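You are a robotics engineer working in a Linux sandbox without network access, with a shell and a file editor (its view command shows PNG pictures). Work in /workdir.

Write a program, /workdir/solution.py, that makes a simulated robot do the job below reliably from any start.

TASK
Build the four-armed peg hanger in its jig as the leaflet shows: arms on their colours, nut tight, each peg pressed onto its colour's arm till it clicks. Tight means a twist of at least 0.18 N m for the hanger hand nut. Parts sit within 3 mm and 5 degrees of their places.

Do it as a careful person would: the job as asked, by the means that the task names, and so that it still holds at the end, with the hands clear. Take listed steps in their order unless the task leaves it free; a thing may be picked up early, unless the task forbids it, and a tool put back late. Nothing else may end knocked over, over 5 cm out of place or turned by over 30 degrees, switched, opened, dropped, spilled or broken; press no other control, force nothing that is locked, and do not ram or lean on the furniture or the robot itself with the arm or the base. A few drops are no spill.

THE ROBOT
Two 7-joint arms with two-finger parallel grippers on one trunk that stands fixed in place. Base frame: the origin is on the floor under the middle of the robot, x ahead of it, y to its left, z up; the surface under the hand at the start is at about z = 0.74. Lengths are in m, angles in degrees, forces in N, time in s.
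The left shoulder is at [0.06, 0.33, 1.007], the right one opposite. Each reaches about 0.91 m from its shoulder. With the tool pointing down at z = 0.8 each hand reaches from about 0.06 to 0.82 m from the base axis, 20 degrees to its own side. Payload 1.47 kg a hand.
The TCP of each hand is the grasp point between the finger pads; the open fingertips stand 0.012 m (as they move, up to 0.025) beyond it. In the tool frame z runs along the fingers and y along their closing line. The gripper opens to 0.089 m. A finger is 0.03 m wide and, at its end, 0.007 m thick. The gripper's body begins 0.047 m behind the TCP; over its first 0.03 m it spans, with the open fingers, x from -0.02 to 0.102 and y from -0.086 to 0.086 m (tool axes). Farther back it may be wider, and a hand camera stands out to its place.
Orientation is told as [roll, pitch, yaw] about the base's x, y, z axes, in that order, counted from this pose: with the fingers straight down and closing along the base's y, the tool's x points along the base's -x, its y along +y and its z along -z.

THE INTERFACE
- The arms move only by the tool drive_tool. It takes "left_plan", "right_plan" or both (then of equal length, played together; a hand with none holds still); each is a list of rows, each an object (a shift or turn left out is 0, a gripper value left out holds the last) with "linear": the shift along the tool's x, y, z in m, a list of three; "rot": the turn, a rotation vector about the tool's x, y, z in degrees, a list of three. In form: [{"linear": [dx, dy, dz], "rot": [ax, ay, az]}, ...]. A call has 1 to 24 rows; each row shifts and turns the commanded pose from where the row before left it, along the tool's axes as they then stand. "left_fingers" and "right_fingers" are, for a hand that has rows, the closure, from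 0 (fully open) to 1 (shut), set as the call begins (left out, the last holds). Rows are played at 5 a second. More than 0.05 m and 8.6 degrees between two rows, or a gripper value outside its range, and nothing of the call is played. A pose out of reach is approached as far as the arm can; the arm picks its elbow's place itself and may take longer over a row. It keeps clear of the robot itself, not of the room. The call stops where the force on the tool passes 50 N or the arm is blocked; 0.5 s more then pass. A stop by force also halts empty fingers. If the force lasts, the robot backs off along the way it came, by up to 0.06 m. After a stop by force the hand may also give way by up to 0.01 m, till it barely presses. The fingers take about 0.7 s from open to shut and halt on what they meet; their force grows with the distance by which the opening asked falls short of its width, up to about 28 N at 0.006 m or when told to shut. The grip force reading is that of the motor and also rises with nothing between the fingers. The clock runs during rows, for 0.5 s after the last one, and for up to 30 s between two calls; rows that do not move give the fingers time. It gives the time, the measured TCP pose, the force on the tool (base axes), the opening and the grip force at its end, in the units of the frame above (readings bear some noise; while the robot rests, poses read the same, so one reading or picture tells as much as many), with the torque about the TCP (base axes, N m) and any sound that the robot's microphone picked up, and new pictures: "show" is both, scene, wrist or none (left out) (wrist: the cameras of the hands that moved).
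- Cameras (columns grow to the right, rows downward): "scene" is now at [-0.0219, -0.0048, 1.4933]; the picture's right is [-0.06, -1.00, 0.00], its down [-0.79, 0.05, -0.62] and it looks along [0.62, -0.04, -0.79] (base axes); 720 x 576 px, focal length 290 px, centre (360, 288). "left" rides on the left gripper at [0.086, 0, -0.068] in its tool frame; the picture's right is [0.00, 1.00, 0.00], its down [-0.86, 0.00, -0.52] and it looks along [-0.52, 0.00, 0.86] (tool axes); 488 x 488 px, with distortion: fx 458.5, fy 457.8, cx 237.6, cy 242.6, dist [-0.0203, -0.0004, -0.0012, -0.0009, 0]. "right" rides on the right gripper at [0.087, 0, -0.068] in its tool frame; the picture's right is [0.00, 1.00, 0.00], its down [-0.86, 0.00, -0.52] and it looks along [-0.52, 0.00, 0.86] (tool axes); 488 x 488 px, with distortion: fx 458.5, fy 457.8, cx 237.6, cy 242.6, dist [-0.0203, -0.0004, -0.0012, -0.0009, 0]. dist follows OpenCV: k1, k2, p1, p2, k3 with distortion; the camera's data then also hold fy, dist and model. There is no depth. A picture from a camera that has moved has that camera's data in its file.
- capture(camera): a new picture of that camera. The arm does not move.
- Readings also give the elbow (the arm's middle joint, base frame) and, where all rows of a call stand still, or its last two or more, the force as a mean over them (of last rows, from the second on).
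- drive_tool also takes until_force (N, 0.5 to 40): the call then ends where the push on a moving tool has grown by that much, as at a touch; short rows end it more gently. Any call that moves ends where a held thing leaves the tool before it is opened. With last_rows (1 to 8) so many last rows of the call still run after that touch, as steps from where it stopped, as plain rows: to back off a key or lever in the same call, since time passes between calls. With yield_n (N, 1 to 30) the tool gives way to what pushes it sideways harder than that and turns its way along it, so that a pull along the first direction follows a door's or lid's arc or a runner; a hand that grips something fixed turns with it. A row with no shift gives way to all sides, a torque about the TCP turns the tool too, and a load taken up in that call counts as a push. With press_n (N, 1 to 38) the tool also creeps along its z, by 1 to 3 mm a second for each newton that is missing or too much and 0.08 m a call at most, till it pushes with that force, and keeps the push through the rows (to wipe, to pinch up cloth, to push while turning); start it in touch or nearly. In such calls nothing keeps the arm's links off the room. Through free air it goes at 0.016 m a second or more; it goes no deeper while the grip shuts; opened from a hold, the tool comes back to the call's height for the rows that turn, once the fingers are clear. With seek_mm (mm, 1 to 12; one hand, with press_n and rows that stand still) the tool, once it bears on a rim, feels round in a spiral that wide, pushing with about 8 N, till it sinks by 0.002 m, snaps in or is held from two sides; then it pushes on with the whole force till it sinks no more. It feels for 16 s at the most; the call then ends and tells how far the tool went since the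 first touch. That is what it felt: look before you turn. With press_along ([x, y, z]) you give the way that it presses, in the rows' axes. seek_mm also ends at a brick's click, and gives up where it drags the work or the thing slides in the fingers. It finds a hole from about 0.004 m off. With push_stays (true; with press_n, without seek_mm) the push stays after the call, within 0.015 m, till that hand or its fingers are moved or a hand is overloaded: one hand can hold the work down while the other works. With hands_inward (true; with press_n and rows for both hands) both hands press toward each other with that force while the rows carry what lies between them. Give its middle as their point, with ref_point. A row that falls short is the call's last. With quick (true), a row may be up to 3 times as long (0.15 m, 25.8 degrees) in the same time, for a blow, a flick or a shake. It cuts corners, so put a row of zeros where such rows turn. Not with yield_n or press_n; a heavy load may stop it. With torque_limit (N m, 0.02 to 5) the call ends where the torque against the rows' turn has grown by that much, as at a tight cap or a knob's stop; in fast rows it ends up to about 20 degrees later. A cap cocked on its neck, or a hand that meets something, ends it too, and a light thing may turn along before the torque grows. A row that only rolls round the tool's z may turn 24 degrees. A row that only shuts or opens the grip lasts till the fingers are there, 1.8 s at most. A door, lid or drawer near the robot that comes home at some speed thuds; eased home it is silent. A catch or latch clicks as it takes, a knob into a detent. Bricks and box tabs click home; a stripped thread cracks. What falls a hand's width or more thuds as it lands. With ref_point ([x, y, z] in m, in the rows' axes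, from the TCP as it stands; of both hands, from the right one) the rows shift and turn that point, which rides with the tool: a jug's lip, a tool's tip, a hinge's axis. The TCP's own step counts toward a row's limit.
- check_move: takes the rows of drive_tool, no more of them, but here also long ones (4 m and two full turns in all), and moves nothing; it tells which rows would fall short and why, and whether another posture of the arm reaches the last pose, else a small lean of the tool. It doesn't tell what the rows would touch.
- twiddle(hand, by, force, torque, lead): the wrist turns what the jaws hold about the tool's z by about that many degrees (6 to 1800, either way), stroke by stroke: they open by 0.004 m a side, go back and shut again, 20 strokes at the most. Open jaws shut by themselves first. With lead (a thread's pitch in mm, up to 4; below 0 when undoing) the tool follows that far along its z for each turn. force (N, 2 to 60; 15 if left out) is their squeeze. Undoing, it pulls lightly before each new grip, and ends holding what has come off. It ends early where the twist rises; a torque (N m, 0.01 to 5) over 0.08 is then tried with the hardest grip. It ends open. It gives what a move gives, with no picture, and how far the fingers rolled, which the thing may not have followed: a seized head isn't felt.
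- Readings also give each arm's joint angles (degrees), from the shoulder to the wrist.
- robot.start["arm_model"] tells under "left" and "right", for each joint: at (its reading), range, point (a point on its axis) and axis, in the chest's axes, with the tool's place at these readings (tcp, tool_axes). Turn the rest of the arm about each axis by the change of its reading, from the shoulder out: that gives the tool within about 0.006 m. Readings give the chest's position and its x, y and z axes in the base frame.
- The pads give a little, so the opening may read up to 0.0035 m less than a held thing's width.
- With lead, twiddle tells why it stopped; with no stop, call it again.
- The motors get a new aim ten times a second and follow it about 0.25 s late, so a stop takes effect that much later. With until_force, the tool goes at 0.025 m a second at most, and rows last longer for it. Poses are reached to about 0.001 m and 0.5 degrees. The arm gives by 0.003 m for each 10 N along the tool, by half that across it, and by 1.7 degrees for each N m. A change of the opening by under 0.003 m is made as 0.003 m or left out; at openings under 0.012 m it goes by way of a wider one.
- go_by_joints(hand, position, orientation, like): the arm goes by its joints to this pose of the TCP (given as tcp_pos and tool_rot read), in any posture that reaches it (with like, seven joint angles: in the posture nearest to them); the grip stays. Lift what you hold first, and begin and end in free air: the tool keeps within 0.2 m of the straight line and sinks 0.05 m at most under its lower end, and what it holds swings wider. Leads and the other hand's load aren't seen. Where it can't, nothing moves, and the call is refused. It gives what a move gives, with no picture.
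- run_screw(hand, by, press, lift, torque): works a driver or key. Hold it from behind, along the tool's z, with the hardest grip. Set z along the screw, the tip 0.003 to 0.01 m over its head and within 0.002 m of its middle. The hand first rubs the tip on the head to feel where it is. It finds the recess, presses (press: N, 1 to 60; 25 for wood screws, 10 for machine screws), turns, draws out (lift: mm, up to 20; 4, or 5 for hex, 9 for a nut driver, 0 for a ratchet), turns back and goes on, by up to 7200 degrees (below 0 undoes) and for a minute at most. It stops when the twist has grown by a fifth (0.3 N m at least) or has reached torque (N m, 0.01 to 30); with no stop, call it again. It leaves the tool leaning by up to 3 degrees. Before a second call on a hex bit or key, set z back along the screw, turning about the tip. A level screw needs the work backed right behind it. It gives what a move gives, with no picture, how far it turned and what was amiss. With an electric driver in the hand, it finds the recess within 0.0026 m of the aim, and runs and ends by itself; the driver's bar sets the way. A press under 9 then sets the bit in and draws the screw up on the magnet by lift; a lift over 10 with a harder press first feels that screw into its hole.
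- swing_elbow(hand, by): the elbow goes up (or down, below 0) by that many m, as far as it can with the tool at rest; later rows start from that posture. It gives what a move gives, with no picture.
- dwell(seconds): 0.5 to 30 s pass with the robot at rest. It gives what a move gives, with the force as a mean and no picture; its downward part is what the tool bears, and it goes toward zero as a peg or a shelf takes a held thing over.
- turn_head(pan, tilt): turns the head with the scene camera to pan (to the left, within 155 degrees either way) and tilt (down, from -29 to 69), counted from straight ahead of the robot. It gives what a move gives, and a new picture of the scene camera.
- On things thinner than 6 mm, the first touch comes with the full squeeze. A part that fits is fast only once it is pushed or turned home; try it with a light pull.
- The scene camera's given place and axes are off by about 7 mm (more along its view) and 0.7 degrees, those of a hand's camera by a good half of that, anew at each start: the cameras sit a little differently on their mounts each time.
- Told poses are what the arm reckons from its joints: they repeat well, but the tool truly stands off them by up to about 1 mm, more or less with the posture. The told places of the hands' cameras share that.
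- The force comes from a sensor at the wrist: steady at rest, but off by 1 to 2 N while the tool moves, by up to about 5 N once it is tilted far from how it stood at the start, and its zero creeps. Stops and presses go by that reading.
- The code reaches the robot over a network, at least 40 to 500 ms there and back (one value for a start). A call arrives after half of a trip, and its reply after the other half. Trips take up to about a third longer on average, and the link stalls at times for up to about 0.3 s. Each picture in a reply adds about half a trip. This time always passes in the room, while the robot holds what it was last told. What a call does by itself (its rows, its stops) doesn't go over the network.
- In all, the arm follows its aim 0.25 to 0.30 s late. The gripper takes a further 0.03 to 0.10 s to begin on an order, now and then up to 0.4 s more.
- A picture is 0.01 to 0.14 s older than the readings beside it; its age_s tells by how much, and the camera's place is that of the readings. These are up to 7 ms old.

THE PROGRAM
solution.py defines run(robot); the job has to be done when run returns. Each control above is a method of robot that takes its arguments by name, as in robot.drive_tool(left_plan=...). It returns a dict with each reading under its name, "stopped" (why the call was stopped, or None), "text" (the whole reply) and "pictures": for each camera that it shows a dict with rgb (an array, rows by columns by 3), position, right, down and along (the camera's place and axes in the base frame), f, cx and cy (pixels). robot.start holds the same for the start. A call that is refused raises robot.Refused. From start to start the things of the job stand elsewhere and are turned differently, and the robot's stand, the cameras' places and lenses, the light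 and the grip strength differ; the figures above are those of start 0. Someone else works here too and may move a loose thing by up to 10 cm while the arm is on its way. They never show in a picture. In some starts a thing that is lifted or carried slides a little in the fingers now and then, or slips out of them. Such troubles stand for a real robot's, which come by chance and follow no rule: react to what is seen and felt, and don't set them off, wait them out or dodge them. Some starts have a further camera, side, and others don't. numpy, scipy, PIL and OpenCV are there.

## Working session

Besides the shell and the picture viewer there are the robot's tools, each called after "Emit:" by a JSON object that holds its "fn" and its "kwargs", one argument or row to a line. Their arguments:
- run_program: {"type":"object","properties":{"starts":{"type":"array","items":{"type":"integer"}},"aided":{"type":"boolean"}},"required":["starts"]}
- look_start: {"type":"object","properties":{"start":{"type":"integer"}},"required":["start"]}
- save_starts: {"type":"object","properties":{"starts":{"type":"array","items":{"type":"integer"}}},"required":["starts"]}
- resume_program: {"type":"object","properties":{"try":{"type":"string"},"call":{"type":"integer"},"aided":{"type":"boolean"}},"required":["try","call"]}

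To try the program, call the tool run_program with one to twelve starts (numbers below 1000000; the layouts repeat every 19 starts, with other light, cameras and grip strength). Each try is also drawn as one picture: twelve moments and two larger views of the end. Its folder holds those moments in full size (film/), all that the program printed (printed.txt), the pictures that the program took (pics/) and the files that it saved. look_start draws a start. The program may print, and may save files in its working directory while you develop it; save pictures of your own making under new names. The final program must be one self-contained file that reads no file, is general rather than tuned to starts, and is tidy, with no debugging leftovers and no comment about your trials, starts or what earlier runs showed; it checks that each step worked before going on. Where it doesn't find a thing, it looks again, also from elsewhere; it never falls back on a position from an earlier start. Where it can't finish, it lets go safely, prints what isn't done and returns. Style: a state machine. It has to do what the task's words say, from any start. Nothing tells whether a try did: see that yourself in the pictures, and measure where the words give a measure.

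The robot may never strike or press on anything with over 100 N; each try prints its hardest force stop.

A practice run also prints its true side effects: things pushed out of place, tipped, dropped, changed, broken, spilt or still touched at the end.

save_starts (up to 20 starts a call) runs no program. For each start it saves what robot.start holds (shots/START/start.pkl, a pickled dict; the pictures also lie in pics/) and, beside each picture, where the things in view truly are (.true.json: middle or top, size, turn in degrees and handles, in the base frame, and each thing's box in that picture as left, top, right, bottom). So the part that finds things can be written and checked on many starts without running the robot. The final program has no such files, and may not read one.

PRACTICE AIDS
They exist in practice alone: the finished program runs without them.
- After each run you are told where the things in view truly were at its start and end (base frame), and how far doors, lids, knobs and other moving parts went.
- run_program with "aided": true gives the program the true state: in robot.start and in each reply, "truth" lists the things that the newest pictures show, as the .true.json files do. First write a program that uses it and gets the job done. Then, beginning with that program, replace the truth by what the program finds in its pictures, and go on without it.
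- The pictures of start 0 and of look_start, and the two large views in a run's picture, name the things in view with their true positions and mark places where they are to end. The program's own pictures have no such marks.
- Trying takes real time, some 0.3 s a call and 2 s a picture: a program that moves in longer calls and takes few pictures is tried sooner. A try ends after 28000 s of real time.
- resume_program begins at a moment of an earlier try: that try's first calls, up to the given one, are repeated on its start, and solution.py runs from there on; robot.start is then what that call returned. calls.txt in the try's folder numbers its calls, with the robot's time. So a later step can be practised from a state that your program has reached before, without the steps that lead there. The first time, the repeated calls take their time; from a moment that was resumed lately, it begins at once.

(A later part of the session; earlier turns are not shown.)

```bash
cd /workdir && cat src/c_robot.py src/d_scene.py
```

```text
# ---------------------------------------------------------------- the robot

FULL_OPENING = 89 * MM
UPPER_ARM, FOREARM, FOREARM_KINK, WRIST_OFFSET, TOOL_LENGTH = 0.2977, 0.3512, np.radians(12.75), 0.076, 0.247
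ROW_SHIFT, ROW_TURN, CALL_ROWS = 0.045, 8.2, 24


class Trouble(Exception):
    """A step did not go as it should."""


class Lost(Trouble):
    """The part is not as it was thought to be."""


class Dropped(Trouble):
    """The held part is no longer in the hand."""


def fingertip(opening):
    """How far the fingertips stand beyond the TCP."""
    return np.sqrt(0.055 ** 2 - (opening / 2 - 0.009) ** 2) - 0.030


def finger_pieces(opening):
    inner, tip = opening / 2 / MM, fingertip(opening) / MM
    return [box((-16, 16), (side * inner, side * (inner + thick)), (tip - start, tip - end))
            for side in (1, -1) for thick, start, end in ((7, 0, 8), (13, 7.5, 40))]


def knuckle_pieces(opening):
    inner, tip = opening / 2 / MM, fingertip(opening) / MM
    wide = 57 + 0.7 * inner
    return [np.concatenate([box((-half, half), [side * y], [z]) for y, z in outline])
            for side in (1, -1) for half, outline in (
                (15, [(inner, tip - 40), (inner + 13, tip - 40), (inner + 31, tip - 57), (inner + 5, tip - 70)]),
                (9, [(inner + 29, tip - 54), (wide, -39), (wide, -48), (52, -70), (20, -55)]))]


BODY = [np.concatenate([box((-24, 24), (-52, 52), [-46]), box((-38, 38), (-46, 46), [-150])]),
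        box((-57, -30), (-17, 17), (-120, -78)), box((66, 104), (-20, 20), (-98, -47)),
        box((24, 66), (-8, 8), (-125, -47)), lathe([(54, -150), (54, -290)], sides=12)]


class Hand:
    """One arm: where its tool is, what it can reach, and its moves, all in the jig's frame."""

    def __init__(self, robot, name):
        self.robot, self.name = robot, name
        self.side = 1 if name == 'left' else -1
        self.reply = robot.start
        self.shoulder = np.add(robot.start['chest position'], robot.start['arm_model'][name]['point'][0])
        self.jig = np.eye(4)            # the jig in the base frame, as this arm reckons it
        self.mount = np.eye(4)          # the true camera in the told camera's frame
        self.told_mount = np.eye(4)     # the told camera in the tool's frame
        self.offset = np.zeros(6)       # tool as told by the camera's data, less tool as told by the readings
        self.white_gain = np.ones(3)
        self.aim = self.told()
        self.sounds = ''
        self.parked = False
        self.learn_mount([Picture(robot.start['pictures'][name], self)])

    def learn_mount(self, pictures):
        mounts = np.array([inverse(picture.told_tool) @ picture.told for picture in pictures])
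        self.told_mount = frame(mounts[:, :3, 3].mean(0), Rotation.from_matrix(mounts[:, :3, :3]).mean().as_matrix())

    def reading(self, name):
        return self.reply[f'{self.name}_{name}']

    def told(self):
        rotation = Rotation.from_euler('xyz', self.reading('tool_rot'), degrees=True).as_matrix()
        return frame(self.reading('tcp_pos'), rotation) @ DOWN

    def corrected(self, pose, sign):
        rotation = Rotation.from_rotvec(sign * self.offset[3:]).as_matrix() @ pose[:3, :3]
        return frame(pose[:3, 3] + sign * self.offset[:3], rotation)

    @property
    def pose(self):
        return inverse(self.jig) @ self.corrected(self.told(), 1)

    @property
    def aimed(self):
        return inverse(self.jig) @ self.corrected(self.aim, 1)

    @property
    def opening(self):
        return self.reading('grip_width')

    @property
    def camera(self):
        """The true camera in the tool's frame."""
        return self.told_mount @ self.mount

    def posture(self, poses):
        """With the elbow up: spare reach (m), the wrist's bend and the last joint's turn (degrees)."""
        poses = self.jig @ poses
        x, z = poses[..., :3, 0], poses[..., :3, 2]
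        flange = poses[..., :3, 3] - TOOL_LENGTH * z - self.shoulder
        forearm = unit(flange * (1, 1, 0))
        for _ in range(5):
            outward = unit(forearm - dot(forearm, z)[..., None] * z)
            wrist = flange - WRIST_OFFSET * outward
            span = np.linalg.norm(wrist, axis=-1)
            fold = np.arccos(np.clip((span ** 2 + FOREARM ** 2 - UPPER_ARM ** 2) / (2 * span * FOREARM), -1, 1))
            rise = (np.arcsin(wrist[..., 2] / span) - fold - FOREARM_KINK)[..., None]
            forearm = np.cos(rise) * unit(wrist * (1, 1, 0)) + np.sin(rise) * (0, 0, 1)
        bend = np.degrees(np.arccos(np.clip(dot(forearm, z), -1, 1)))
        twist = np.degrees(np.arctan2(dot(np.cross(outward, x), z), dot(outward, x)))
        return np.minimum(UPPER_ARM + FOREARM - span, span - 0.2), bend, twist

    def strain(self, poses):
        """0 for an easy pose, growing toward the arm's limits, infinite beyond them."""
        spare, bend, twist = self.posture(poses)
        cost = (2 * np.clip(1 - spare / 0.04, 0, None) ** 2 + 2 * np.clip((35 - bend) / 15, 0, None) ** 2
                + 2 * np.clip((abs(twist) - 140) / 25, 0, None) ** 2)
        own_side = self.side * (self.jig @ poses)[..., 1, 3] > -0.25
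        return np.where((spare > 0.006) & (bend > 18) & (bend < 150) & (abs(twist) < 165) & own_side, cost, np.inf)

    def call(self, control, **arguments):
        """Make a call that moves this hand, take in its readings and keep track of the commanded pose."""
        self.reply = getattr(self.robot, control)(**arguments)
        self.sounds += ' '.join(line for line in self.reply['text'].splitlines() if line.startswith('sound'))
        stopped = self.reply['stopped']
        distance, angle = gap(self.aim, self.told())
        if stopped or control != 'drive_tool' or 'press_n' in arguments or distance > 6 * MM or angle > 3:
            self.aim = self.told()
        else:
            self.aim = self.aim @ nudge(0.35 * step_between(self.aim, self.told()))
        if stopped and 'left the tool' in stopped:
            raise Dropped('it left the fingers')
        return stopped

    def drive(self, poses, row_shift=ROW_SHIFT, rest=0, opening=None, **options):
        """Go through poses in straight steps, then rest for some rows. Tells why it stopped, or None."""
        aims = [self.aim]
        for pose in poses:
            start, goal = aims[-1], self.corrected(self.jig @ pose, -1)
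            distance, angle = gap(start, goal)
            count = int(max(distance / row_shift, angle / ROW_TURN)) + 1
            step = step_between(start, goal)
            aims += [start @ nudge(step * (index + 1) / count) for index in range(count)]
        aims += [aims[-1]] * rest
        if opening is not None:
            options[f'{self.name}_fingers'] = float(np.clip(1 - opening / FULL_OPENING, 0, 1))
        for first in range(0, len(aims) - 1, CALL_ROWS):
            part = aims[first:first + CALL_ROWS + 1]
            steps = [step_between(a, b).round(7) for a, b in zip(part, part[1:])]
            rows = [{'linear': step[:3].tolist(), 'rot': np.degrees(step[3:]).tolist()} for step in steps]
            self.aim = part[-1]
            stopped = self.call('drive_tool', **{f'{self.name}_plan': rows}, **options)
            if stopped:
                return stopped
        return None

    def move(self, poses, **options):
        """Go through poses in free air."""
        stopped = self.drive(poses, **options)
        if stopped or gap(self.pose, poses[-1])[0] > 12 * MM:
            raise Trouble(f'the {self.name} hand did not get where it was sent: {stopped}')

    def touch(self, goal, force):
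        """Go toward a pose until the tool meets something. Tells how far short of it the tool is."""
        self.drive([goal], row_shift=4 * MM, until_force=force)
        return gap(self.pose, goal)[0]

    def press(self, force, **options):
        """Push straight down with a force."""
        self.drive([], rest=2, press_n=force, press_along=(-self.pose[2, :3]).round(4).tolist(), **options)

    def grip(self, opening):
        self.drive([], rest=2, opening=opening)

    def settle(self, goal, tolerance=0.4 * MM):
        """Work off what is left of a move's error."""
        for attempt in range(4):
            distance, angle = gap(self.pose, goal)
            if distance < tolerance * (1 + attempt / 3) and angle < 0.3 + 0.05 * attempt:
                return
            error = step_between(self.pose, goal)
            self.drive([self.aimed @ nudge(0.6 * error) if attempt else goal], rest=1)

    def sweep(self, start, goal):
        """Poses along a straight move whose turn keeps the last joint inside its range."""
        tilt = swing(start[:3, 2], goal[:3, 2])
        tilted = frame(rotation=Rotation.from_rotvec(tilt).as_matrix() @ start[:3, :3])
        short = heading(inverse(tilted) @ goal)
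        wanted = self.posture(goal)[2] - self.posture(start)[2]
        roll = short + 360 * np.round((wanted - short) / 360)
        distance = np.linalg.norm(goal[:3, 3] - start[:3, 3])
        count = int(max(distance / ROW_SHIFT, np.hypot(roll, np.degrees(np.linalg.norm(tilt))) / ROW_TURN)) + 1
        return [frame(start[:3, 3] + share * (goal[:3, 3] - start[:3, 3]),
                      Rotation.from_rotvec(share * tilt).as_matrix() @ start[:3, :3]) @ turn('z', share * roll)
                for share in np.arange(1, count + 1) / count]

    def look(self):
        """A new picture from this hand's camera."""
        picture = Picture(self.robot.capture(camera=self.name)['pictures'][self.name], self)
        tool, told = picture.told @ inverse(self.told_mount), self.told()
        offset = np.r_[tool[:3, 3] - told[:3, 3], Rotation.from_matrix(tool[:3, :3] @ told[:3, :3].T).as_rotvec()]
        if np.linalg.norm(offset[:3]) < 5 * MM:
            self.offset = offset
        return picture


# ---------------------------------------------------------------- the room that the hands have

CELL = 2 * MM
CRUISE = 30 * MM        # the least height of the TCP on longer ways
AREA_FROM, AREA_TO = np.array([-0.36, -0.66]), np.array([0.52, 0.66])


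class Relief:
    """The highest thing over each spot of the table."""

    def __init__(self, pieces):
        heights = np.full(np.rint((AREA_TO - AREA_FROM) / CELL).astype(int), TABLE_Z, np.float32)
        for piece in sorted(pieces, key=lambda piece: piece[:, 2].max()):
            outline = cv2.convexHull(np.rint((piece[:, 1::-1] - AREA_FROM[::-1]) / CELL * 16).astype(np.int32))
            cv2.fillConvexPoly(heights, outline, float(piece[:, 2].max()), shift=4)
        self.heights = heights
        self.grown = {}

    @staticmethod
    def cells(points):
        limit = np.rint((AREA_TO - AREA_FROM) / CELL) - 1
        return tuple(np.moveaxis(np.clip(np.rint((points[..., :2] - AREA_FROM) / CELL), 0, limit).astype(int), -1, 0))

    def add(self, points):
        np.maximum.at(self.heights, self.cells(points), points[:, 2])
        self.grown = {}

    def under(self, points, margin):
        """The greatest height within a margin of each point."""
        radius = int(round(margin / CELL))
        if radius not in self.grown:
            disc = cv2.getStructuringElement(cv2.MORPH_ELLIPSE, (2 * radius + 1,) * 2)
            self.grown[radius] = cv2.dilate(self.heights, disc)
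        return self.grown[radius][self.cells(points)]

    def room(self, poses, points, margin):
        """How far each pose could sink before one of its points meets something."""
        poses = np.reshape(poses, (-1, 4, 4)).astype(np.float32)
        room = []
        for first in range(0, len(poses), 200):
            placed = apply(poses[first:first + 200], points.astype(np.float32))
            room.append((placed[..., 2] - self.under(placed, margin)).min(-1))
        return np.concatenate(room) if room else np.zeros(0)


class Gripper:
    """Points on the gripper's surface at one opening."""
    made = {}
    body = surface_points(BODY, 13 * MM)

    def __new__(cls, opening):
        key = int(round(opening / (2 * MM)))
        if key not in cls.made:
            cls.made[key] = gripper = super().__new__(cls)
            gripper.fingers = surface_points(finger_pieces(2 * MM * key), 5 * MM)
            gripper.knuckles = surface_points(knuckle_pieces(2 * MM * key), 7 * MM)
        return cls.made[key]

    def room(self, relief, poses, extra=0.0):
        """How far each pose could sink and still keep a safe distance from everything."""
        return np.min([relief.room(poses, self.fingers, 2 * MM + extra) - 1.5 * MM,
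                       relief.room(poses, self.knuckles, 6 * MM + extra) - 4 * MM,
                       relief.room(poses, self.body, 10 * MM + extra) - 6 * MM], 0)


def viewpoints(hand, points, distance, count, relief):
    """Reachable, free tool poses from which the camera sees points from different sides, in a handy order."""
    tilts = [(0, 0), (12, 0), (-12, 0), (24, 0), (-24, 0), (36, 0), (-36, 0), (0, 12), (0, -12), (0, 24), (0, -24)]
    poses = np.array([turn('z', yaw) @ DOWN @ turn('yx', tilt) for yaw in range(0, 360, 15) for tilt in tilts])
    cameras = poses @ hand.camera
    looks = cameras[:, :3, 2]
    eyes = points.mean(0) - distance * looks
    poses[:, :3, 3] = eyes - cameras[:, :3, 3]
    sight = points[:, None] + (eyes[:, None, None] - points[:, None]) * np.linspace(0.1, 0.9, 40)[:, None]
    blocked = (relief.under(sight, 0) > sight[..., 2]).any(-1).mean(-1)
    slant = np.degrees(np.arccos(-looks[:, 2]))
    costs = hand.strain(poses) + ((180 - lean(poses)) / 24) ** 2 + 5 * blocked + np.clip(slant - 40, 0, None) / 4
    costs[Gripper(FULL_OPENING).room(relief, poses, 10 * MM) < 10 * MM] = np.inf
    twists = hand.posture(poses)[2] - hand.posture(hand.pose)[2]
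    chosen, ranks = [], costs + abs(twists) / 150
    while len(chosen) < count and ranks.min() < np.inf:
        chosen.append(ranks.argmin())
        apart = np.degrees(np.arccos(np.clip(looks @ looks[chosen].T, -1, 1))).min(1)
        ranks = np.where(apart > 12, costs - np.minimum(apart, 48) / 10, np.inf)
    chosen.sort(key=lambda index: twists[index])
    return poses[chosen[::-1] if chosen and abs(twists[chosen[-1]]) < abs(twists[chosen[0]]) else chosen]


def route(hand, goal, opening, relief, load=None):
    """Poses that lead to a goal: up as far as need be, across, and down. load holds a carried part's points."""
    start, gripper = hand.aimed, Gripper(opening)
    shoulder = apply(inverse(hand.jig), hand.shoulder[None])[0]

    def within_reach(pose):
        inward = unit((shoulder - pose[:3, 3]) * (1, 1, 0))
        return frame(1.1 * max(0.0, 6 * MM - hand.posture(pose)[0]) * inward) @ pose

    def room(poses):
        room = gripper.room(relief, poses, 6 * MM)
        return room if load is None else np.minimum(room, relief.room(poses, load, 10 * MM))

    best = None
    lowest = CRUISE if gap(start, goal)[0] > 40 * MM else -np.inf
    for upright in (False, True):
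        for level in np.arange(max(min(start[2, 3], goal[2, 3]), lowest), 0.4, 0.015):
            corners = [raised(pose, max(0.0, level - pose[2, 3])) for pose in (start, goal)]
            if upright:
                corners[1:1] = [frame(pose[:3, 3], Rotation.from_rotvec(swing(pose[:3, 2], -np.eye(3)[2])).as_matrix()
                                      @ pose[:3, :3]) for pose in corners]
            corners = [within_reach(pose) for pose in corners]
            across = [corners[0]] + [pose for a, b in zip(corners, corners[1:]) for pose in hand.sweep(a, b)]
            between = [a @ nudge(step_between(a, b) * share) for a, b in zip(across, across[1:]) for share in (1 / 3, 2 / 3)]
            if room(np.array(across + between)).min() > 6 * MM:
                spare, bend, twist = hand.posture(np.array(across))
                fault = max(0, 15 - bend.min()) + max(0, abs(twist).max() - 170) + max(0, -spare.min() / MM)
                if best is None or fault < best[0]:
                    best = fault, across + [goal]
                break
        if best and best[0] == 0:
            break
    if best is None:
        raise Trouble('no free way')
    path = [start] + best[1]
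    return [b for a, b in zip(path, path[1:]) if max(gap(a, b)) > 1e-6] or [goal]
```

```bash
cd /workdir && cat src/e_world.py src/f_plan.py
```

```text
# ---------------------------------------------------------------- what lies where

FLAT = spread((3, 3, 0.2), (0.3, 0.3, 10))      # the doubt about a part that stands on a known level


class Part:
    """A part of the hanger. pose is None while its place is unknown."""

    def __init__(self, shape, colour):
        self.shape, self.colour = shape, colour
        self.pose = None
        self.doubt = None       # standard deviations of the pose
        self.seat = None        # where it sits in the hanger, once it is there
        self.inspected = False  # whether the pose is good enough to plan a grasp
        self.last_seen = np.zeros(3)

    def __str__(self):
        return f'{self.colour} {self.shape.name}'

    def forget(self):
        if self.pose is not None:
            self.last_seen = self.pose[:3, 3]
        self.pose, self.seat, self.inspected = None, None, False

    def blocks(self):
        return [apply(self.pose, block) for block in self.shape.blocks]


class World:
    """The jig, the leaflet and the parts, as far as they have been seen."""

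    def __init__(self):
        self.arms = {colour: Part(ARM, colour) for colour in SEATS}
        self.plate, self.nut = Part(PLATE, 'white'), Part(NUT, 'orange')
        self.pegs = [Part(PEG, colour) for colour in PEG_ORDER for _ in STUDS]
        self.parts = [*self.arms.values(), self.plate, self.nut, *self.pegs]
        self.leaflet = leaflet_points(shift(0.16), -0.45, 0.45)     # as near as it may stand, until it is seen

    def seen(self, but=None):
        return [part for part in self.parts if part.pose is not None and part is not but]

    def others(self, but=None):
        """Everything that may hide a part, as (colour, piece)."""
        return ([(None, piece) for piece in JIG + HUB_PINS] + [('white', HUB)]
                + [(colour, apply(turn('z', angle), box((13, 45), (-12, 12), (-6, 0)))) for colour, angle in SEATS.items()]
                + [(part.colour, block) for part in self.seen(but) for block in part.blocks()])

    def relief(self, but=None):
        relief = Relief([BOARD] + JIG + HUB_PINS + RACK_PINS)
        for part in self.seen(but):
            relief.add(apply(part.pose, part.shape.skin))
        relief.add(self.leaflet)
        return relief

    def measure(self, part, guess, doubt, pictures, **options):
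        return measure(part.shape, part.colour, guess, doubt, pictures, self.others(part), **options)

    def read_rack(self, pictures):
        """Take missing pegs from the rack's pins that are seen to bear one of their colour."""
        head = box((-3, 3), (-4, 0, 4), (20, 30, 40, 46, 52))
        for pose in RACK:
            if any(np.linalg.norm(part.pose[:3, 3] - pose[:3, 3]) < 15 * MM for part in self.seen()):
                continue
            views = [(picture, picture.project(apply(pose, head))) for picture in pictures]
            views = [(picture, pixels) for picture, pixels in views if picture.shows(pixels).all()]
            shares = {colour: sorted(picture.at(picture.masks[colour], pixels).mean() for picture, pixels in views)
                      for colour in SEATS}
            colour = max(shares, key=lambda colour: sum(shares[colour]))
            missing = [peg for peg in self.pegs if peg.pose is None and peg.colour == colour]
            if missing and len(views) > 1 and shares[colour][-2] > 0.7:
                missing[0].pose, missing[0].doubt, missing[0].inspected = pose, FLAT, True

    def traces(self, part, pictures, around=None):
        """Clumps of a part's colour that no known thing explains, anywhere on the table or around a point."""
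        if around is None:
            spacing, low, high = 4 * MM, SEARCH_FROM, SEARCH_TO
        else:
            spacing, low, high = 2.5 * MM, around[:2] - part.shape.size - 40 * MM, around[:2] + part.shape.size + 40 * MM
        spots = np.stack(np.meshgrid(*map(np.arange, low, high, (spacing, spacing)), [0.0]), -1).reshape(-1, 3)
        leaflet = Relief([])
        leaflet.add(self.leaflet)
        spots = spots[leaflet.under(spots, 0) < TABLE_Z + 15 * MM]
        ground, top = Relief([BOARD]).under(spots, 0), self.relief(part).under(spots, 16 * MM)
        heights = np.arange(spacing / 2, 0.056 if part.shape is PEG else 0.03, spacing)[:, None, None] * (0, 0, 1)
        spots = np.concatenate([spots + ground[:, None] * (0, 0, 1), (spots + top[:, None] * (0, 0, 1))[top > -15 * MM]])
        points = (spots + heights).reshape(-1, 3).astype(np.float32)
        others = self.others(part)
        views = [(picture, *unexplained(picture, part.colour, others)) for picture in pictures]
        votes = carve(points, views)
        found = clumps(points, np.where(votes >= min(2, len(pictures)), votes, 0), spacing)
        return [clump for clump in found if 0.3 < np.ptp(clump, axis=0).max() / (2 * part.shape.size) < 1.7]

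    def identify(self, part, clump, pictures):
        """Take a clump for a part if the part's outline fits it."""
        fit = recognise(part.shape, part.colour, clump, pictures, self.others(part))
        if fit.support < 0.6 or fit.count < 40 or apply(fit.pose, part.shape.cloud)[:, 2].min() < TABLE_Z - 6 * MM:
            return False
        if part.shape is NUT and lean(fit.pose) > 90:
            fit = fit._replace(pose=fit.pose @ shift(z=2 * NUT.middle[2]) @ turn('x', 180))
        part.pose, part.doubt = fit.pose, spread(1, 2)
        level = BOARD_Z if fit.pose[2, 3] > (BOARD_Z + TABLE_Z) / 2 else TABLE_Z
        if lean(fit.pose) < 7 and abs(fit.pose[2, 3] - level) < 2.5 * MM:
            flat = self.measure(part, shift(*fit.pose[:2, 3], level) @ turn('z', heading(fit.pose)), FLAT, pictures)
            if flat.support > fit.support - 0.1:
                part.pose, part.doubt = flat.pose, FLAT
        return True


# ---------------------------------------------------------------- choosing grasps

APPROACH = 45 * MM      # the last stretch to a part, along the fingers
SPARE_OPENING = 14 * MM
RELEASE_OPENING = 9 * MM

# pose: the tool in the held part's frame; reach: the same before the jaws have turned the part flat between them
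Grasp = namedtuple('Grasp', 'pose reach width cost')
Option = namedtuple('Option', 'cost hand grasp')


def grasps_at(axes, centre, depth, width, cost, pitches, skews=(0,)):
    """Grasps from the z side of axes, closing along their y, with the fingertips depth (mm) beyond centre (mm)."""
    found = []
    for flip, pitch, skew in itertools.product((0, 180), pitches, skews):
        pivot = shift(*np.multiply(centre, MM)) @ axes
        tool = turn('y', pitch) @ turn('z', flip) @ DOWN @ shift(z=depth(abs(np.radians(pitch))) * MM - fingertip(width * MM))
        found.append(Grasp(pivot @ tool, pivot @ turn('x', skew) @ tool, width * MM, cost + (pitch / 35) ** 2 + abs(skew) / 6))
    return found


def above(height):
    """The depth that keeps the fingertips' corners no more than height (mm) under the centre, whatever the pitch."""
    return lambda pitch: (height - 15 * np.sin(pitch)) / np.cos(pitch)


def arm_grasps():
    found = []
    for x in (0, -15, 15, -30, 30, -45, 45, -58, 58):
        found += grasps_at(np.eye(4), (x, 0, 5), above(3.2), 18, (x / 35) ** 2, (0, 14, -14, 26, -26), (0, 12, -12, 24, -24))
    for (x, cost), side in itertools.product(((-36, 1), (-50, 2), (5.5, 2), (45.5, 3)), (90, -90)):
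        for depth, extra in ((5, 0), (1, 1), (-2, 3)):
            found += grasps_at(turn('x', side), (x, 0, 5), above(depth), 10, cost + extra, (0,), (0, 15, -15, 30, -30, 45, -45))
    return found


def round_grasps(centre, depths, width, pitches):
    return [grasp for yaw in range(0, 180, 15) for depth, cost in depths
            for grasp in grasps_at(turn('z', yaw), centre, depth, width, cost, pitches)]


GRASPS = {
    ARM: arm_grasps(),
    PLATE: round_grasps((0, 0, 9), [(above(3.4), 0)], 28, (0, 12, -12)),
    NUT: round_grasps((0, 0, 8), [(above(5), 0), (above(1), 1)], 31.5, (0, 15, -15, 30, -30))
    + round_grasps((0, 0, 8), [(lambda pitch: 4, 1)], 31.5, (45, -45, 60, -60)),
    PEG: grasps_at(np.eye(4), (0, 0, 42), lambda pitch: 11, 12, 0, (0, 12, -12, 24, -24, 36, -36, 48, -48))
    + grasps_at(turn('z', 90), (0, 0, 42), above(4.5), 14, 4, (42, -42, 54, -54))}

# How a part may be let go on the board: its tilt about x then, the tilt at which it comes to rest, and the cost.
LAYINGS = {
    ARM: [(0, 0, 0)] + [(side * tilt, side * rest, cost) for side in (1, -1)
                        for tilt, rest, cost in ((22, 0, 1), (42, 0, 2), (90, 90, 15), (105, 90, 17), (137, 137, 30))],
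    PLATE: [(0, 0, 0), (20, 0, 3)],
    NUT: [(0, 0, 0), (20, 0, 3), (40, 0, 5)],
    PEG: [(0, 0, 0), (90, 90, 20), (-90, -90, 20)]}


def open_width(grasp):
    """The opening with which a part is approached."""
    return grasp.width + SPARE_OPENING + gap(grasp.pose, grasp.reach)[1] * 0.25 * MM


def backed(poses, distance=APPROACH):
    return poses @ shift(z=-distance)


def effort(hand, poses):
    """The cost of holding the tool in poses."""
    tilt = 180 - lean(poses)
    return hand.strain(poses) + np.where(tilt < 52, (tilt / 30) ** 2, np.inf)


def access(hand, poses, openings, relief):
    """The cost of working at poses: within reach, and free at both openings and on the way in along the fingers."""
    costs = effort(hand, poses) + hand.strain(backed(poses)) / 4
    for opening, distance in [(openings[0], 0.0)] + [(openings[1], share * APPROACH) for share in (0, 0.3, 1)]:
        left = np.flatnonzero(costs < np.inf)
        costs[left[Gripper(opening).room(relief, backed(poses[left], distance)) < 0]] = np.inf
    left = np.flatnonzero(costs < np.inf)
    costs[left[Gripper(openings[1]).room(relief, poses[left], 4 * MM) < 0]] += 1.5
    return costs


def pick_options(hands, part, relief):
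    """Every grasp with which a hand can take a part where it lies, the cheapest first."""
    options, alike = [], {}
    for grasp in GRASPS[part.shape]:
        alike.setdefault((grasp.width, round(open_width(grasp), 3)), []).append(grasp)
    for hand, (openings, grasps) in itertools.product(hands, alike.items()):
        costs = access(hand, part.pose @ np.array([grasp.reach for grasp in grasps]), openings, relief)
        options += [Option(cost + grasp.cost, hand, grasp) for cost, grasp in zip(costs, grasps) if cost < np.inf]
    return sorted(options, key=lambda option: option.cost)


def best_seat(hand, part, grasp, seats, relief):
    """The cost and the pose of the best of the seats for a part in a grasp."""
    if part.shape is NUT and 180 - lean(grasp.pose) > 4:
        return np.inf, None
    costs = access(hand, seats @ grasp.pose, (grasp.width, grasp.width + RELEASE_OPENING), relief)
    return costs.min(), seats[costs.argmin()]


def direct_option(part, options, seats, relief):
    """The option that takes a part to a seat most easily, with the whole cost; or None."""
    best = None
    for option in options:
        if best and option.cost >= best.cost:
            break
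        cost = option.cost + best_seat(option.hand, part, option.grasp, seats, relief)[0]
        if cost < (best.cost if best else np.inf):
            best = option._replace(cost=cost)
    return best


def stopovers(hands, part, seats, relief):
    """Poses in which a part may be let go on a free spot of the board, and the cost of going on from each."""
    shape = part.shape
    onward = [(hand, np.array([grasp.pose for grasp in GRASPS[shape] if grasp.cost < 2
                               and best_seat(hand, part, grasp, seats, relief)[0] < np.inf])) for hand in hands]
    spots = np.array([shift(x, y, BOARD_Z) @ turn('z', yaw) for x in np.arange(-0.12, 0.12, 0.03)
                      for y in np.arange(-0.33, 0.34, 0.03) for yaw in range(0, 360, 30)])
    poses, costs = [], []
    for tilt, rest, cost in LAYINGS[shape]:
        let_go, rested = (raised(tilted, -apply(tilted, shape.cloud)[:, 2].min())
                          for tilted in (turn('x', angle) @ frame(-shape.middle) for angle in (tilt, rest)))
        placed = apply(spots @ rested, shape.cloud[::4])
        on_board = ((placed[..., :2] > BOARD[0, :2] + 12 * MM) & (placed[..., :2] < BOARD[-1, :2] - 12 * MM)).all((1, 2))
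        free = spots[on_board & (relief.under(placed, 26 * MM).max(1) < BOARD_Z + MM)]
        further = np.full(len(free), 12.0)
        for hand, tools in onward if rest == 0 and len(free) else ():
            if len(tools):
                further = np.minimum(further, effort(hand, (free @ rested)[:, None] @ tools).min(1))
        cramped = relief.under(apply(free, shape.middle[None])[:, 0], 76 * MM) > -40 * MM
        poses.append(free @ let_go)
        costs.append(cost + further + 3 * cramped)
    return np.concatenate(poses), np.concatenate(costs)


def best_stopover(hand, grasp, poses, costs, relief):
    """The cost and the pose of the best of the stopovers for a part in a grasp."""
    order = np.argsort(costs + effort(hand, poses @ grasp.pose))[:150]
    tools = raised(poses[order] @ grasp.pose, 2 * MM)
    totals = costs[order] + access(hand, tools, (grasp.width, grasp.width + 4 * MM), relief)
    return (totals.min(), poses[order[totals.argmin()]]) if len(order) else (np.inf, None)
```

```bash
cd /workdir && cat src/g_job.py dev/debug.py dev/build.sh dev/load.py
```

```text
# ---------------------------------------------------------------- the job

OVERVIEW = [(0.08, 0.03), (0.08, 0.27), (-0.12, 0.31)]      # spots to look at, on a hand's own side
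OUTSKIRTS = [(-0.16, 0.0), (0.22, 0.1), (0.2, 0.42), (-0.05, 0.48)]
NEAR, FAR = 0.19, 0.44
NUT_TORQUE = 0.27
ATTEMPTS = 8


class Job:
    """The state machine. Each state is a method that returns the next state, or None at the end."""

    def __init__(self, robot):
        self.hands = [Hand(robot, name) for name in ('right', 'left')]
        self.world = World()
        self.part = None        # the part being worked on, the poses it may take, and the hand and grasp for it
        self.seats = None
        self.hand = None
        self.grasp = None
        self.holding = False
        self.tight = False
        self.attempts = Counter()

    def run(self):
        state = self.find_jig
        while state:
            try:
                state = state()
            except Trouble as trouble:
                print(f'{self.part or "jig"}: {trouble}')
                state = self.recover

    # ------------------------------------------------------------ moving and looking

    def travel(self, hand, goal, opening=None, relief=None):
        """Take a hand to a pose in free air, with the other one out of the way."""
        for other in self.hands:
            if other is not hand and not other.parked:
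                self.park(other, relief)
        self.go(hand, goal, opening, relief)

    def go(self, hand, goal, opening=None, relief=None):
        carrying = self.holding and hand is self.hand
        load = apply(inverse(self.grasp.pose), self.part.shape.cloud) if carrying else None
        narrower = opening is not None and opening < hand.opening
        relief = relief or self.world.relief()
        hand.parked = False
        way = route(hand, goal, opening if narrower else hand.opening, relief, load)
        hand.move(way, rest=1, opening=opening if narrower else None)
        if opening is not None and opening > hand.opening + 2 * MM:
            hand.grip(opening)
        if abs(hand.reading('joint angles')[2]) > 70:
            hand.call('swing_elbow', hand=hand.name, by=0.2)

    def park(self, hand, relief=None):
        place = frame(hand.shoulder + (0.36, hand.side * 0.26, 0.05)) @ turn('z', hand.side * 130) @ DOWN
        self.go(hand, inverse(hand.jig) @ place, relief=relief)
        hand.parked = True

    def views(self, hand, points, distance, count):
        """Pictures of points from several sides."""
        pictures = []
        for pose in viewpoints(hand, np.reshape(points, (-1, 3)), distance, count, self.world.relief(self.part)):
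            self.travel(hand, pose, FULL_OPENING)
            pictures.append(hand.look())
        return pictures

    def nearest_hand(self, point):
        return min(self.hands, key=lambda hand: np.linalg.norm(apply(hand.jig, point[None])[0] - hand.shoulder)
                   + 0.06 * hand.parked)

    def inspect(self, part, points):
        """Look closely at what seems to be a part. Tells whether it is one; if so, its pose is taken."""
        middle = points.mean(0)
        some = points[np.linspace(0, len(points) - 1, 12).astype(int)]
        pictures = self.views(self.nearest_hand(middle), some - some.mean(0) + middle, NEAR, 3)
        clumps_seen = self.world.traces(part, pictures, middle) if pictures else []
        part.inspected = any(self.world.identify(part, clump, pictures) for clump in clumps_seen[:2])
        return part.inspected

    # ------------------------------------------------------------ states: getting to know the place

    def find_jig(self):
        """Find the hub from high up."""
        anything = Relief([box((-400, 600), (-700, 700), (0, 70))])
        hand = self.hands[0]
        for each in self.hands:
            each.jig = shift(0.55, 0, HUB_ABOVE_FLOOR)
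        for x, y in itertools.product((-0.14, -0.24, -0.05), (-0.04, 0.1, -0.2)):
            self.travel(hand, shift(x, y, 0.26) @ DOWN, relief=anything)
            found = find_hub(hand.look(), 0)
            if found:
                hub = hand.jig @ found[1]
                for each in self.hands:
                    each.jig = shift(*hub[:2, 3], HUB_ABOVE_FLOOR) @ turn('z', heading(hub))
                return self.survey
        raise Trouble('the hub is not to be seen')

    def survey(self):
        """Calibrate each hand on the jig, and look over the table with it."""
        world, overview = self.world, []
        for hand in self.hands:
            pictures = self.views(hand, (0, 0, 0), NEAR, 4)
            self.feel_level(hand)
            for x, y in OVERVIEW:
                pictures += self.views(hand, (x, hand.side * y, BOARD_Z), FAR, 2)
            hand.learn_mount(pictures)
            hand.white_gain = white_gain(pictures[:4])
            for picture in pictures:
                picture.develop()
            if not calibrate(hand, pictures):
                raise Trouble(f'the {hand.name} camera does not agree with the jig')
            overview += pictures[4:]
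        leaflet = find_leaflet(overview)
        world.leaflet = world.leaflet if leaflet is None else leaflet
        world.read_rack(overview)
        for part in world.parts:
            for clump in world.traces(part, overview)[:4] if part.pose is None else ():
                middle = clump.mean(0)
                showing = [picture for picture in overview if picture.shows(picture.project(middle[None]), 30).all()]
                showing.sort(key=lambda picture: np.linalg.norm(picture.camera[:3, 3] - middle))
                if world.identify(part, clump, showing[:4]):
                    break
        return self.next_step

    def feel_level(self, hand):
        """Touch a post's top with the fingertips, which fixes the jig's height."""
        opening = 6 * MM
        post = turn('z', hand.side * 135) @ shift(0.15, 0, fingertip(opening)) @ DOWN
        self.travel(hand, raised(post, 25 * MM), opening)
        hand.look()
        for depth, back in ((20 * MM, 4 * MM), (8 * MM, 25 * MM)):
            if hand.touch(raised(hand.aimed, -25 * MM - depth), 2) < MM:
                raise Trouble('the post is not there')
            hand.jig = raised(hand.jig, hand.pose[2, 3] - fingertip(hand.opening))
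            hand.move([raised(post, back)])

    # ------------------------------------------------------------ states: one part after the other

    def next_step(self):
        """Choose the next part and its seats, in the leaflet's order."""
        world = self.world
        loose = [part for part in world.parts if part.seat is None]
        if not loose or world.nut.seat is not None and not self.tight:
            return self.tighten if loose or not self.tight else self.review
        alike = [part for part in loose if part.shape is loose[0].shape and (part.shape is ARM or part.colour == loose[0].colour)]
        missing = [part for part in alike if part.pose is None]
        if missing:
            self.part = missing[0]
            return self.search
        if loose[0].shape is ARM:
            self.part = self.choose_arm(alike)
            self.seats = arm_seat(self.part.colour)[None]
        elif loose[0].shape is PEG:
            self.part, self.seats = self.choose_peg(alike)
        else:
            self.part = loose[0]
            height = ARM_TOP if self.part is world.plate else PLATE_TOP
            self.seats = np.array([shift(z=height) @ turn('z', yaw) for yaw in range(0, 360, 30)])
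        return self.plan if self.part.inspected else self.examine

    def choose_arm(self, arms):
        """The arm that lies nearest to the seats of the others, so that none of them comes to lie over it."""
        def clearance(arm):
            lines = [apply(arm_seat(other.colour), ARM.cloud[::9]) for other in arms if other is not arm]
            return min((np.linalg.norm(line[:, :2] - arm.pose[:2, 3], axis=1).min() for line in lines), default=0)
        return min(arms, key=lambda arm: clearance(arm) + (lean(arm.pose) > 60))

    def choose_peg(self, pegs):
        """The peg for the outermost free stud, out of the easiest way to share the studs among the pegs."""
        arm = self.world.arms[pegs[0].colour]
        studs = [arm.pose @ shift(x * MM, 0, ARM_TOP) for x in STUDS[::-1]]
        taken = [peg.pose for peg in self.world.pegs if peg.seat is not None]
        seats = [np.array([stud, stud @ turn('z', 180)]) for stud in studs
                 if all(gap(stud, pose)[0] > 15 * MM for pose in taken)]
        costs = []
        for peg in pegs:
            relief = self.world.relief(peg)
            options = pick_options(self.hands, peg, relief)
            costs.append([getattr(direct_option(peg, options, seat, relief), 'cost', 30 if options else 60) for seat in seats])
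        order = min(itertools.permutations(range(len(pegs))),
                    key=lambda order: sum(costs[peg][stud] * 0.99 ** stud for stud, peg in enumerate(order)))
        return pegs[order[0]], seats[0]

    def examine(self):
        """Measure the part from close by."""
        part = self.part
        if self.inspect(part, apply(part.pose, part.shape.cloud)):
            return self.plan
        raise Lost('it is not where it was')

    def search(self):
        """Look for a part: around where it was last, then all over the table."""
        part, world, pictures, tried = self.part, self.world, [], []
        spots = [(x, hand.side * y) for spots in (OVERVIEW, OUTSKIRTS) for hand in self.hands for x, y in spots]
        spots.sort(key=lambda spot: np.linalg.norm(spot - part.last_seen[:2]))
        for spot in [part.last_seen[:2]] + spots:
            target = np.r_[spot, BOARD_Z]
            pictures += self.views(self.nearest_hand(target), target, FAR, 3)
            world.read_rack(pictures)
            if part.pose is not None:
                return self.next_step
            for clump in world.traces(part, pictures)[:3]:
                if all(np.linalg.norm(clump.mean(0) - place) > 20 * MM for place in tried):
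                    tried.append(clump.mean(0))
                    if self.inspect(part, clump):
                        return self.next_step
        self.attempts[part] += ATTEMPTS // 2
        raise Trouble('it is not to be found')

    def plan(self):
        """Choose the hand and the grasp: straight to the seat if possible, else by way of the board."""
        part, relief = self.part, self.world.relief(self.part)
        options = pick_options(self.hands, part, relief)
        best = direct_option(part, options, self.seats, relief)
        if options and (best is None or best.cost > options[0].cost + 12):
            stops = stopovers(self.hands, part, self.seats, relief)
            ways = [option._replace(cost=option.cost + 6 + best_stopover(option.hand, option.grasp, *stops, relief)[0])
                    for option in options[:60]]
            best = min(ways + [best] * bool(best), key=lambda option: option.cost)
        if best is None or best.cost == np.inf:
            raise Lost('no grasp reaches it')
        _, self.hand, self.grasp = best
        return self.pick

    def pick(self):
        """Check the part's place from just above it, grip it and lift it."""
        part, hand, grasp = self.part, self.hand, self.grasp
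        self.travel(hand, backed(part.pose @ grasp.reach), open_width(grasp))
        fit = self.world.measure(part, part.pose, part.doubt, [hand.look()])
        if fit.support < 0.55 or fit.count < 20 or gap(fit.pose, part.pose)[0] > 5 * MM:
            raise Lost('it is not where it was')
        part.pose = fit.pose
        goal = part.pose @ grasp.reach
        hand.move([backed(goal, 22 * MM)], rest=1)
        hand.settle(backed(goal, 22 * MM))
        if hand.touch(goal, 5) > 2 * MM:
            hand.move([backed(goal)])
            raise Lost('the fingers met something on the way to it')
        hand.settle(goal)
        hand.grip(0)
        if not -3.5 * MM < hand.opening - grasp.width < 2.5 * MM + 10 * MM * (gap(grasp.pose, grasp.reach)[1] > 20):
            hand.grip(open_width(grasp))
            hand.move([backed(goal)])
            raise Lost('the fingers did not close on it')
        error = step_between(goal, hand.pose) * (1, 0, 1, 0, 1, 0)
        self.grasp = grasp._replace(pose=grasp.pose @ nudge(error))
        self.holding = True
        part.forget()
        hand.move([raised(hand.aimed, 14 * MM)], row_shift=7 * MM)
        hand.move([raised(hand.aimed, 20 * MM)])
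        self.check_hold(skew=gap(grasp.pose, grasp.reach)[1])
        return self.deliver

    def check_hold(self, skew=0.0):
        """See how the part sits between the fingers. Tells how far it has moved there."""
        part, hand = self.part, self.hand
        picture = hand.look()
        guess = picture.tool @ inverse(self.grasp.pose)
        pads = picture.tool @ shift(z=fingertip(hand.opening) - 8 * MM)
        steady = self.world.measure(part, guess, spread((0.3, 1, 0.3), (0.3 + skew, 0.4, 0.5)), [picture], axes=pads)
        slid = self.world.measure(part, guess, spread((4, 1, 4), (0.5 + skew, 8, 0.5)), [picture], axes=pads,
                                  reaches=(24, 14, 8, 4, 2))
        fit = slid if slid.support > steady.support + 0.12 else steady
        if hand.opening < self.grasp.width - 4 * MM:
            raise Dropped('the fingers are empty')
        if fit.support > 0.45:
            self.grasp = self.grasp._replace(pose=inverse(fit.pose) @ picture.tool)
        return gap(guess, fit.pose)[0]

    def deliver(self):
        """Carry the part to just over its seat, if the grasp allows."""
        part, hand = self.part, self.hand
        for _ in range(4):
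            relief = self.world.relief()
            cost, seat = best_seat(hand, part, self.grasp, self.seats, relief)
            if cost == np.inf:
                break
            self.travel(hand, raised(seat, part.shape.entry + 8 * MM) @ self.grasp.pose)
            if self.check_hold() < 1.5 * MM:
                self.seat = seat
                return self.insert
        return self.set_down

    def set_down(self):
        """Lay the part on a free spot of the board, to take it anew."""
        part, hand, relief = self.part, self.hand, self.world.relief()
        self.attempts[part] += 1
        cost, pose = best_stopover(hand, self.grasp, *stopovers(self.hands, part, self.seats, relief), relief)
        if cost == np.inf:
            raise Trouble('there is no place to lay it down')
        self.travel(hand, raised(pose, 20 * MM) @ self.grasp.pose)
        self.check_hold()
        hand.touch(raised(pose, -8 * MM) @ self.grasp.pose, 2)
        if lean(pose) > 10:
            hand.move([raised(hand.aimed, 3 * MM)])
        self.let_go(6 * MM)
        part.inspected = False
        return self.examine

    def let_go(self, extra=RELEASE_OPENING):
        """Open the fingers a little and draw them back."""
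        hand = self.hand
        self.part.pose, self.part.doubt = hand.pose @ inverse(self.grasp.pose), spread(1.5, 3)
        self.holding = False
        hand.grip(hand.opening + extra)
        hand.move([backed(hand.aimed, 14 * MM)], row_shift=7 * MM)
        hand.move([backed(hand.aimed, APPROACH - 14 * MM)], rest=1)

    def insert(self):
        """Lower the part onto its pins or stud and press it home."""
        part, hand = self.part, self.hand
        goal = self.seat @ self.grasp.pose
        over = raised(goal, part.shape.entry + 2 * MM)
        hand.move([over], rest=1)
        hand.settle(over, 0.3 * MM)
        hand.sounds = ''
        hand.touch(raised(hand.aimed, -part.shape.entry - 3 * MM), 3)
        if part.shape is NUT:
            hand.press(5)
            self.holding, part.pose, part.seat = False, self.seat, self.seat
            return self.tighten
        hand.press(6)
        if hand.pose[2, 3] - goal[2, 3] > part.shape.entry - 3 * MM:
            hand.press(8, seek_mm=5)
        for force in (15, 25, 38) if part.shape is PEG else ():
            if 'click' not in hand.sounds:
                hand.press(force)
        self.short = hand.pose[2, 3] - goal[2, 3]
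        self.let_go()
        return self.verify

    def verify(self):
        """See that the part sits as it should."""
        part = self.part
        fit = self.world.measure(part, self.seat, FLAT, [self.hand.look()])
        part.pose, part.seat = fit.pose, self.seat
        return self.next_step

    def tighten(self):
        """Run the nut down until it takes the torque."""
        hand = self.hand
        for _ in range(4):
            hand.call('twiddle', hand=hand.name, by=1800, force=15, torque=NUT_TORQUE, lead=1.5)
            if 'tight' in hand.reply['text'] or hand.reply['stopped']:
                break
        self.tight = True
        hand.move([backed(hand.pose)], rest=1)
        hand.look()
        return self.next_step

    def review(self):
        return self.withdraw

    # ------------------------------------------------------------ states: trouble, and the end

    def recover(self):
        return self.withdraw

    def withdraw(self):
        for hand in self.hands:
            if not hand.parked:
                self.park(hand)
        return None


def run(robot):
    Job(robot).run()


# ================= development wrapper (not part of the final program)
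import pickle, time, traceback, os
np.set_printoptions(suppress=True, linewidth=250, precision=2)
LOG = open('log.txt', 'w'); PICS = []; CALLS = [0]; SNAPS = {}; JOB = [None]
def log(*a): print(*a, file=LOG, flush=True)
def six(p): return np.r_[p[:3, 3] / MM, Rotation.from_matrix(p[:3, :3]).as_euler('xyz', degrees=True)].round(2)
def mmdeg(s): return np.r_[s[:3] / MM, np.degrees(s[3:])].round(2)

class Spy:
    def __init__(self, robot): self._r = robot; self.start = robot.start; self.Refused = robot.Refused
    def __getattr__(self, name):
        def f(**k):
            r = getattr(self._r, name)(**k); CALLS[0] += 1
            if name != 'capture':
                h = k.get('hand') or ('left' if 'left_plan' in k else 'right')
                extra = [l for l in r['text'].splitlines() if not l.startswith(('t:', 'left_', 'right_', 'chest', 'head'))]
                o = {a: b for a, b in k.items() if 'plan' not in a and a != 'hand'}
                log(f'    #{CALLS[0]} t{r["t"]} {h[0]} {name if name != "drive_tool" else len(k[h + "_plan"])}', o or '', r[h + '_tcp_pos'], 'F', r[h + '_force'], 'T', r[h + '_wrist_torque'], 'w', r[h + '_grip_width'], r[h + '_grip_force'], ' | '.join(extra)[:600])
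            return r
        return f

_look = Hand.look
def look(self):
    p = _look(self); p.index = len(PICS)
    PICS.append(dict(hand=self.name, opening=p.opening, told=p.told, told_tool=p.told_tool, focal=p.focal, centre=p.centre, distortion=p.distortion,
                     raw=cv2.imencode('.png', p.raw)[1], tag=STATE[0], call=CALLS[0]))
    log(f'   pic {p.index} #{CALLS[0]} off', mmdeg(self.offset)[:3], 'J', self.reading('joint angles')); return p
Hand.look = look
MEASURES = []
_wm = World.measure
def wm(self, part, guess, doubt, pictures, **o):
    f = _wm(self, part, guess, doubt, pictures, **o); ax = o.get('axes', guess)
    log(f'   measure {part} pics {[p.index for p in pictures]} sup {f.support:.2f} n {f.count} pose', six(f.pose), 'step', mmdeg(step_between(ax, f.pose @ inverse(guess) @ ax)))
    MEASURES.append(dict(part=self.parts.index(part), guess=guess, doubt=doubt, pics=[p.index for p in pictures], o=o, fit=tuple(f), poses=[q.pose for q in self.parts]))
    return f
World.measure = wm
_rec = recognise
def recognise(shape, colour, clump, pictures, others):
    f = _rec(shape, colour, clump, pictures, others)
    log(f'   recognise {colour} {shape.name} pics {[p.index for p in pictures]} clump {len(clump)} {(clump.mean(0) / MM).round()} sup {f.support:.2f} n {f.count} pose', six(f.pose)); return f

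STATE = ['']
HAND_KEYS = ('jig', 'mount', 'told_mount', 'offset', 'white_gain', 'aim', 'parked', 'shoulder', 'reply', 'sounds')
def snapshot(job, name):
    idx = lambda p: None if p is None else job.world.parts.index(p)
    rest = {k: v for k, v in job.__dict__.items() if k not in ('hands', 'world', 'part', 'hand', 'grasp', 'attempts', 'trouble', 'pictures')}
    return pickle.dumps(dict(state=name, hands={h.name: {k: ({a: b for a, b in h.reply.items() if a not in ('pictures', 'truth')} if k == 'reply' else getattr(h, k)) for k in HAND_KEYS} for h in job.hands},
                parts=[{k: v for k, v in p.__dict__.items() if k != 'shape'} for p in job.world.parts], part=idx(job.part),
                hand=job.hand and job.hand.name, grasp=job.grasp and tuple(job.grasp), rest=rest))
def wrap(name):
    f = getattr(Job, name)
    def g(self, *a):
        STATE[0] = name; SNAPS[CALLS[0], name] = snapshot(self, name); t0 = time.process_time()
        log(f'STATE {name} #{CALLS[0]} {self.part}')
        try: r = f(self, *a)
        except Trouble as t: log('TROUBLE', type(t).__name__, t); raise
        if name == 'survey':
            for h in self.hands: log('  CAL', h.name, six(h.jig), mmdeg(step_between(np.eye(4), h.mount)), (h.told_mount[:3, 3] / MM).round(2), h.white_gain)
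            log('  missing', [str(p) for p in self.world.parts if p.pose is None], 'leaflet', (self.world.leaflet[[0, -1]] / MM).round().tolist())
        if name in ('plan', 'pick', 'deliver'): log('  grasp', self.hand.name, six(self.grasp.pose), 'skew', round(gap(self.grasp.pose, self.grasp.reach)[1]), 'w', self.grasp.width, 'cpu', round(time.process_time() - t0, 1))
        if name == 'insert': log('  short', round(getattr(self, 'short', 0) / MM, 2), self.hand.sounds)
        return r
    g.__name__ = name
    setattr(Job, name, g)
for n in 'find_jig survey next_step examine search plan pick deliver set_down insert verify tighten review recover withdraw give_up press_home'.split():
    if hasattr(Job, n): wrap(n)

def restore(robot, path, call, name):
    d = pickle.load(open(path, 'rb')); s = pickle.loads(d['snaps'][call, name])
    job = Job.__new__(Job); job.hands = []; job.world = World(); job.world.leaflet = d['leaflet']
    for n in ('right', 'left'):
        h = Hand.__new__(Hand); h.robot, h.name, h.side = robot, n, 1 if n == 'left' else -1; h.__dict__.update(s['hands'][n]); job.hands.append(h)
    for p, v in zip(job.world.parts, s['parts']): p.__dict__.update(v)
    job.part = None if s['part'] is None else job.world.parts[s['part']]
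    job.hand = next((h for h in job.hands if h.name == s['hand']), None); job.grasp = s['grasp'] and Grasp(*s['grasp'])
    job.attempts = Counter(); job.__dict__.update(s['rest']); CALLS[0] = call
    return job

def run(robot):
    spy = Spy(robot)
    job = restore(spy, *RESUME) if RESUME else Job(spy)
    try:
        if 'experiment' in globals(): experiment(job)
        else:
            if RESUME: job.find_jig = getattr(job, RESUME[2])
            job.run()
    except Exception: log(traceback.format_exc()); print(traceback.format_exc()[-600:])
    finally:
        pickle.dump(dict(hands={h.name: {k: getattr(h, k) for k in HAND_KEYS[:5] + ('shoulder',)} for h in job.hands}, pics=PICS, snaps=SNAPS, measures=MEASURES, leaflet=job.world.leaflet.astype(np.float32)), open('dump.pkl', 'wb'))
#!/bin/bash
# build.sh [resume-tuple] [extra file]
cd /workdir; cat src/*.py dev/debug.py > solution.py; echo "RESUME = ${1:-None}" >> solution.py
[ -n "$2" ] && cat $2 >> solution.py
python3 -c "import ast;ast.parse(open('solution.py').read())"; cd /tmp && python3 -c "
import sys,time; t=time.time(); exec(open('/workdir/solution.py').read()); print('ok',round(time.time()-t,1),{k.name:len(v) for k,v in GRASPS.items()})"
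import pickle, types, numpy as np, cv2, sys, os
def lib(*names):
    m = types.ModuleType('sol')
    exec(compile(''.join(open(f'/workdir/src/{n}').read() for n in sorted(os.listdir('/workdir/src')) if n.endswith('.py') and (not names or n[0] in names)), 'sol', 'exec'), m.__dict__)
    return m
def load(m, path):
    d = pickle.load(open(path, 'rb'))
    hands = {}
    for n, h in d['hands'].items():
        hands[n] = types.SimpleNamespace(name=n, opening=0.089, **h)
    pics = []
    for p in d['pics']:
        h = hands[p['hand']]; h.opening = p['opening']
        raw = p['raw'] if getattr(p['raw'], 'ndim', 1) == 3 else cv2.imdecode(p['raw'], 1)
        t = p['told']
        pic = m.Picture(dict(rgb=raw, position=t[:3, 3], right=t[:3, 0], down=t[:3, 1], along=t[:3, 2], f=p['focal'][0], fy=p['focal'][1], cx=p['centre'][0], cy=p['centre'][1], dist=p['distortion']), h)
        pic.tag = p['tag']; pics.append(pic)
    return hands, pics, d
def mont(ims, cols, out='/workdir/pics/m.png', scale=1.0, labels=None):
    ims = [np.ascontiguousarray(i) for i in ims]
    if scale != 1: ims = [cv2.resize(i, None, fx=scale, fy=scale, interpolation=cv2.INTER_AREA if scale < 1 else cv2.INTER_CUBIC) for i in ims]
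    h = max(i.shape[0] for i in ims); w = max(i.shape[1] for i in ims)
    rows = -(-len(ims) // cols); M = np.zeros((rows * h, cols * w, 3), np.uint8)
    for k, i in enumerate(ims):
        i = i.copy()
        cv2.putText(i, str(labels[k] if labels else k), (3, 14), 0, 0.5, (255, 0, 0), 1)
        M[k // cols * h:k // cols * h + i.shape[0], k % cols * w:k % cols * w + i.shape[1]] = i
    cv2.imwrite(out, M[..., ::-1])
```

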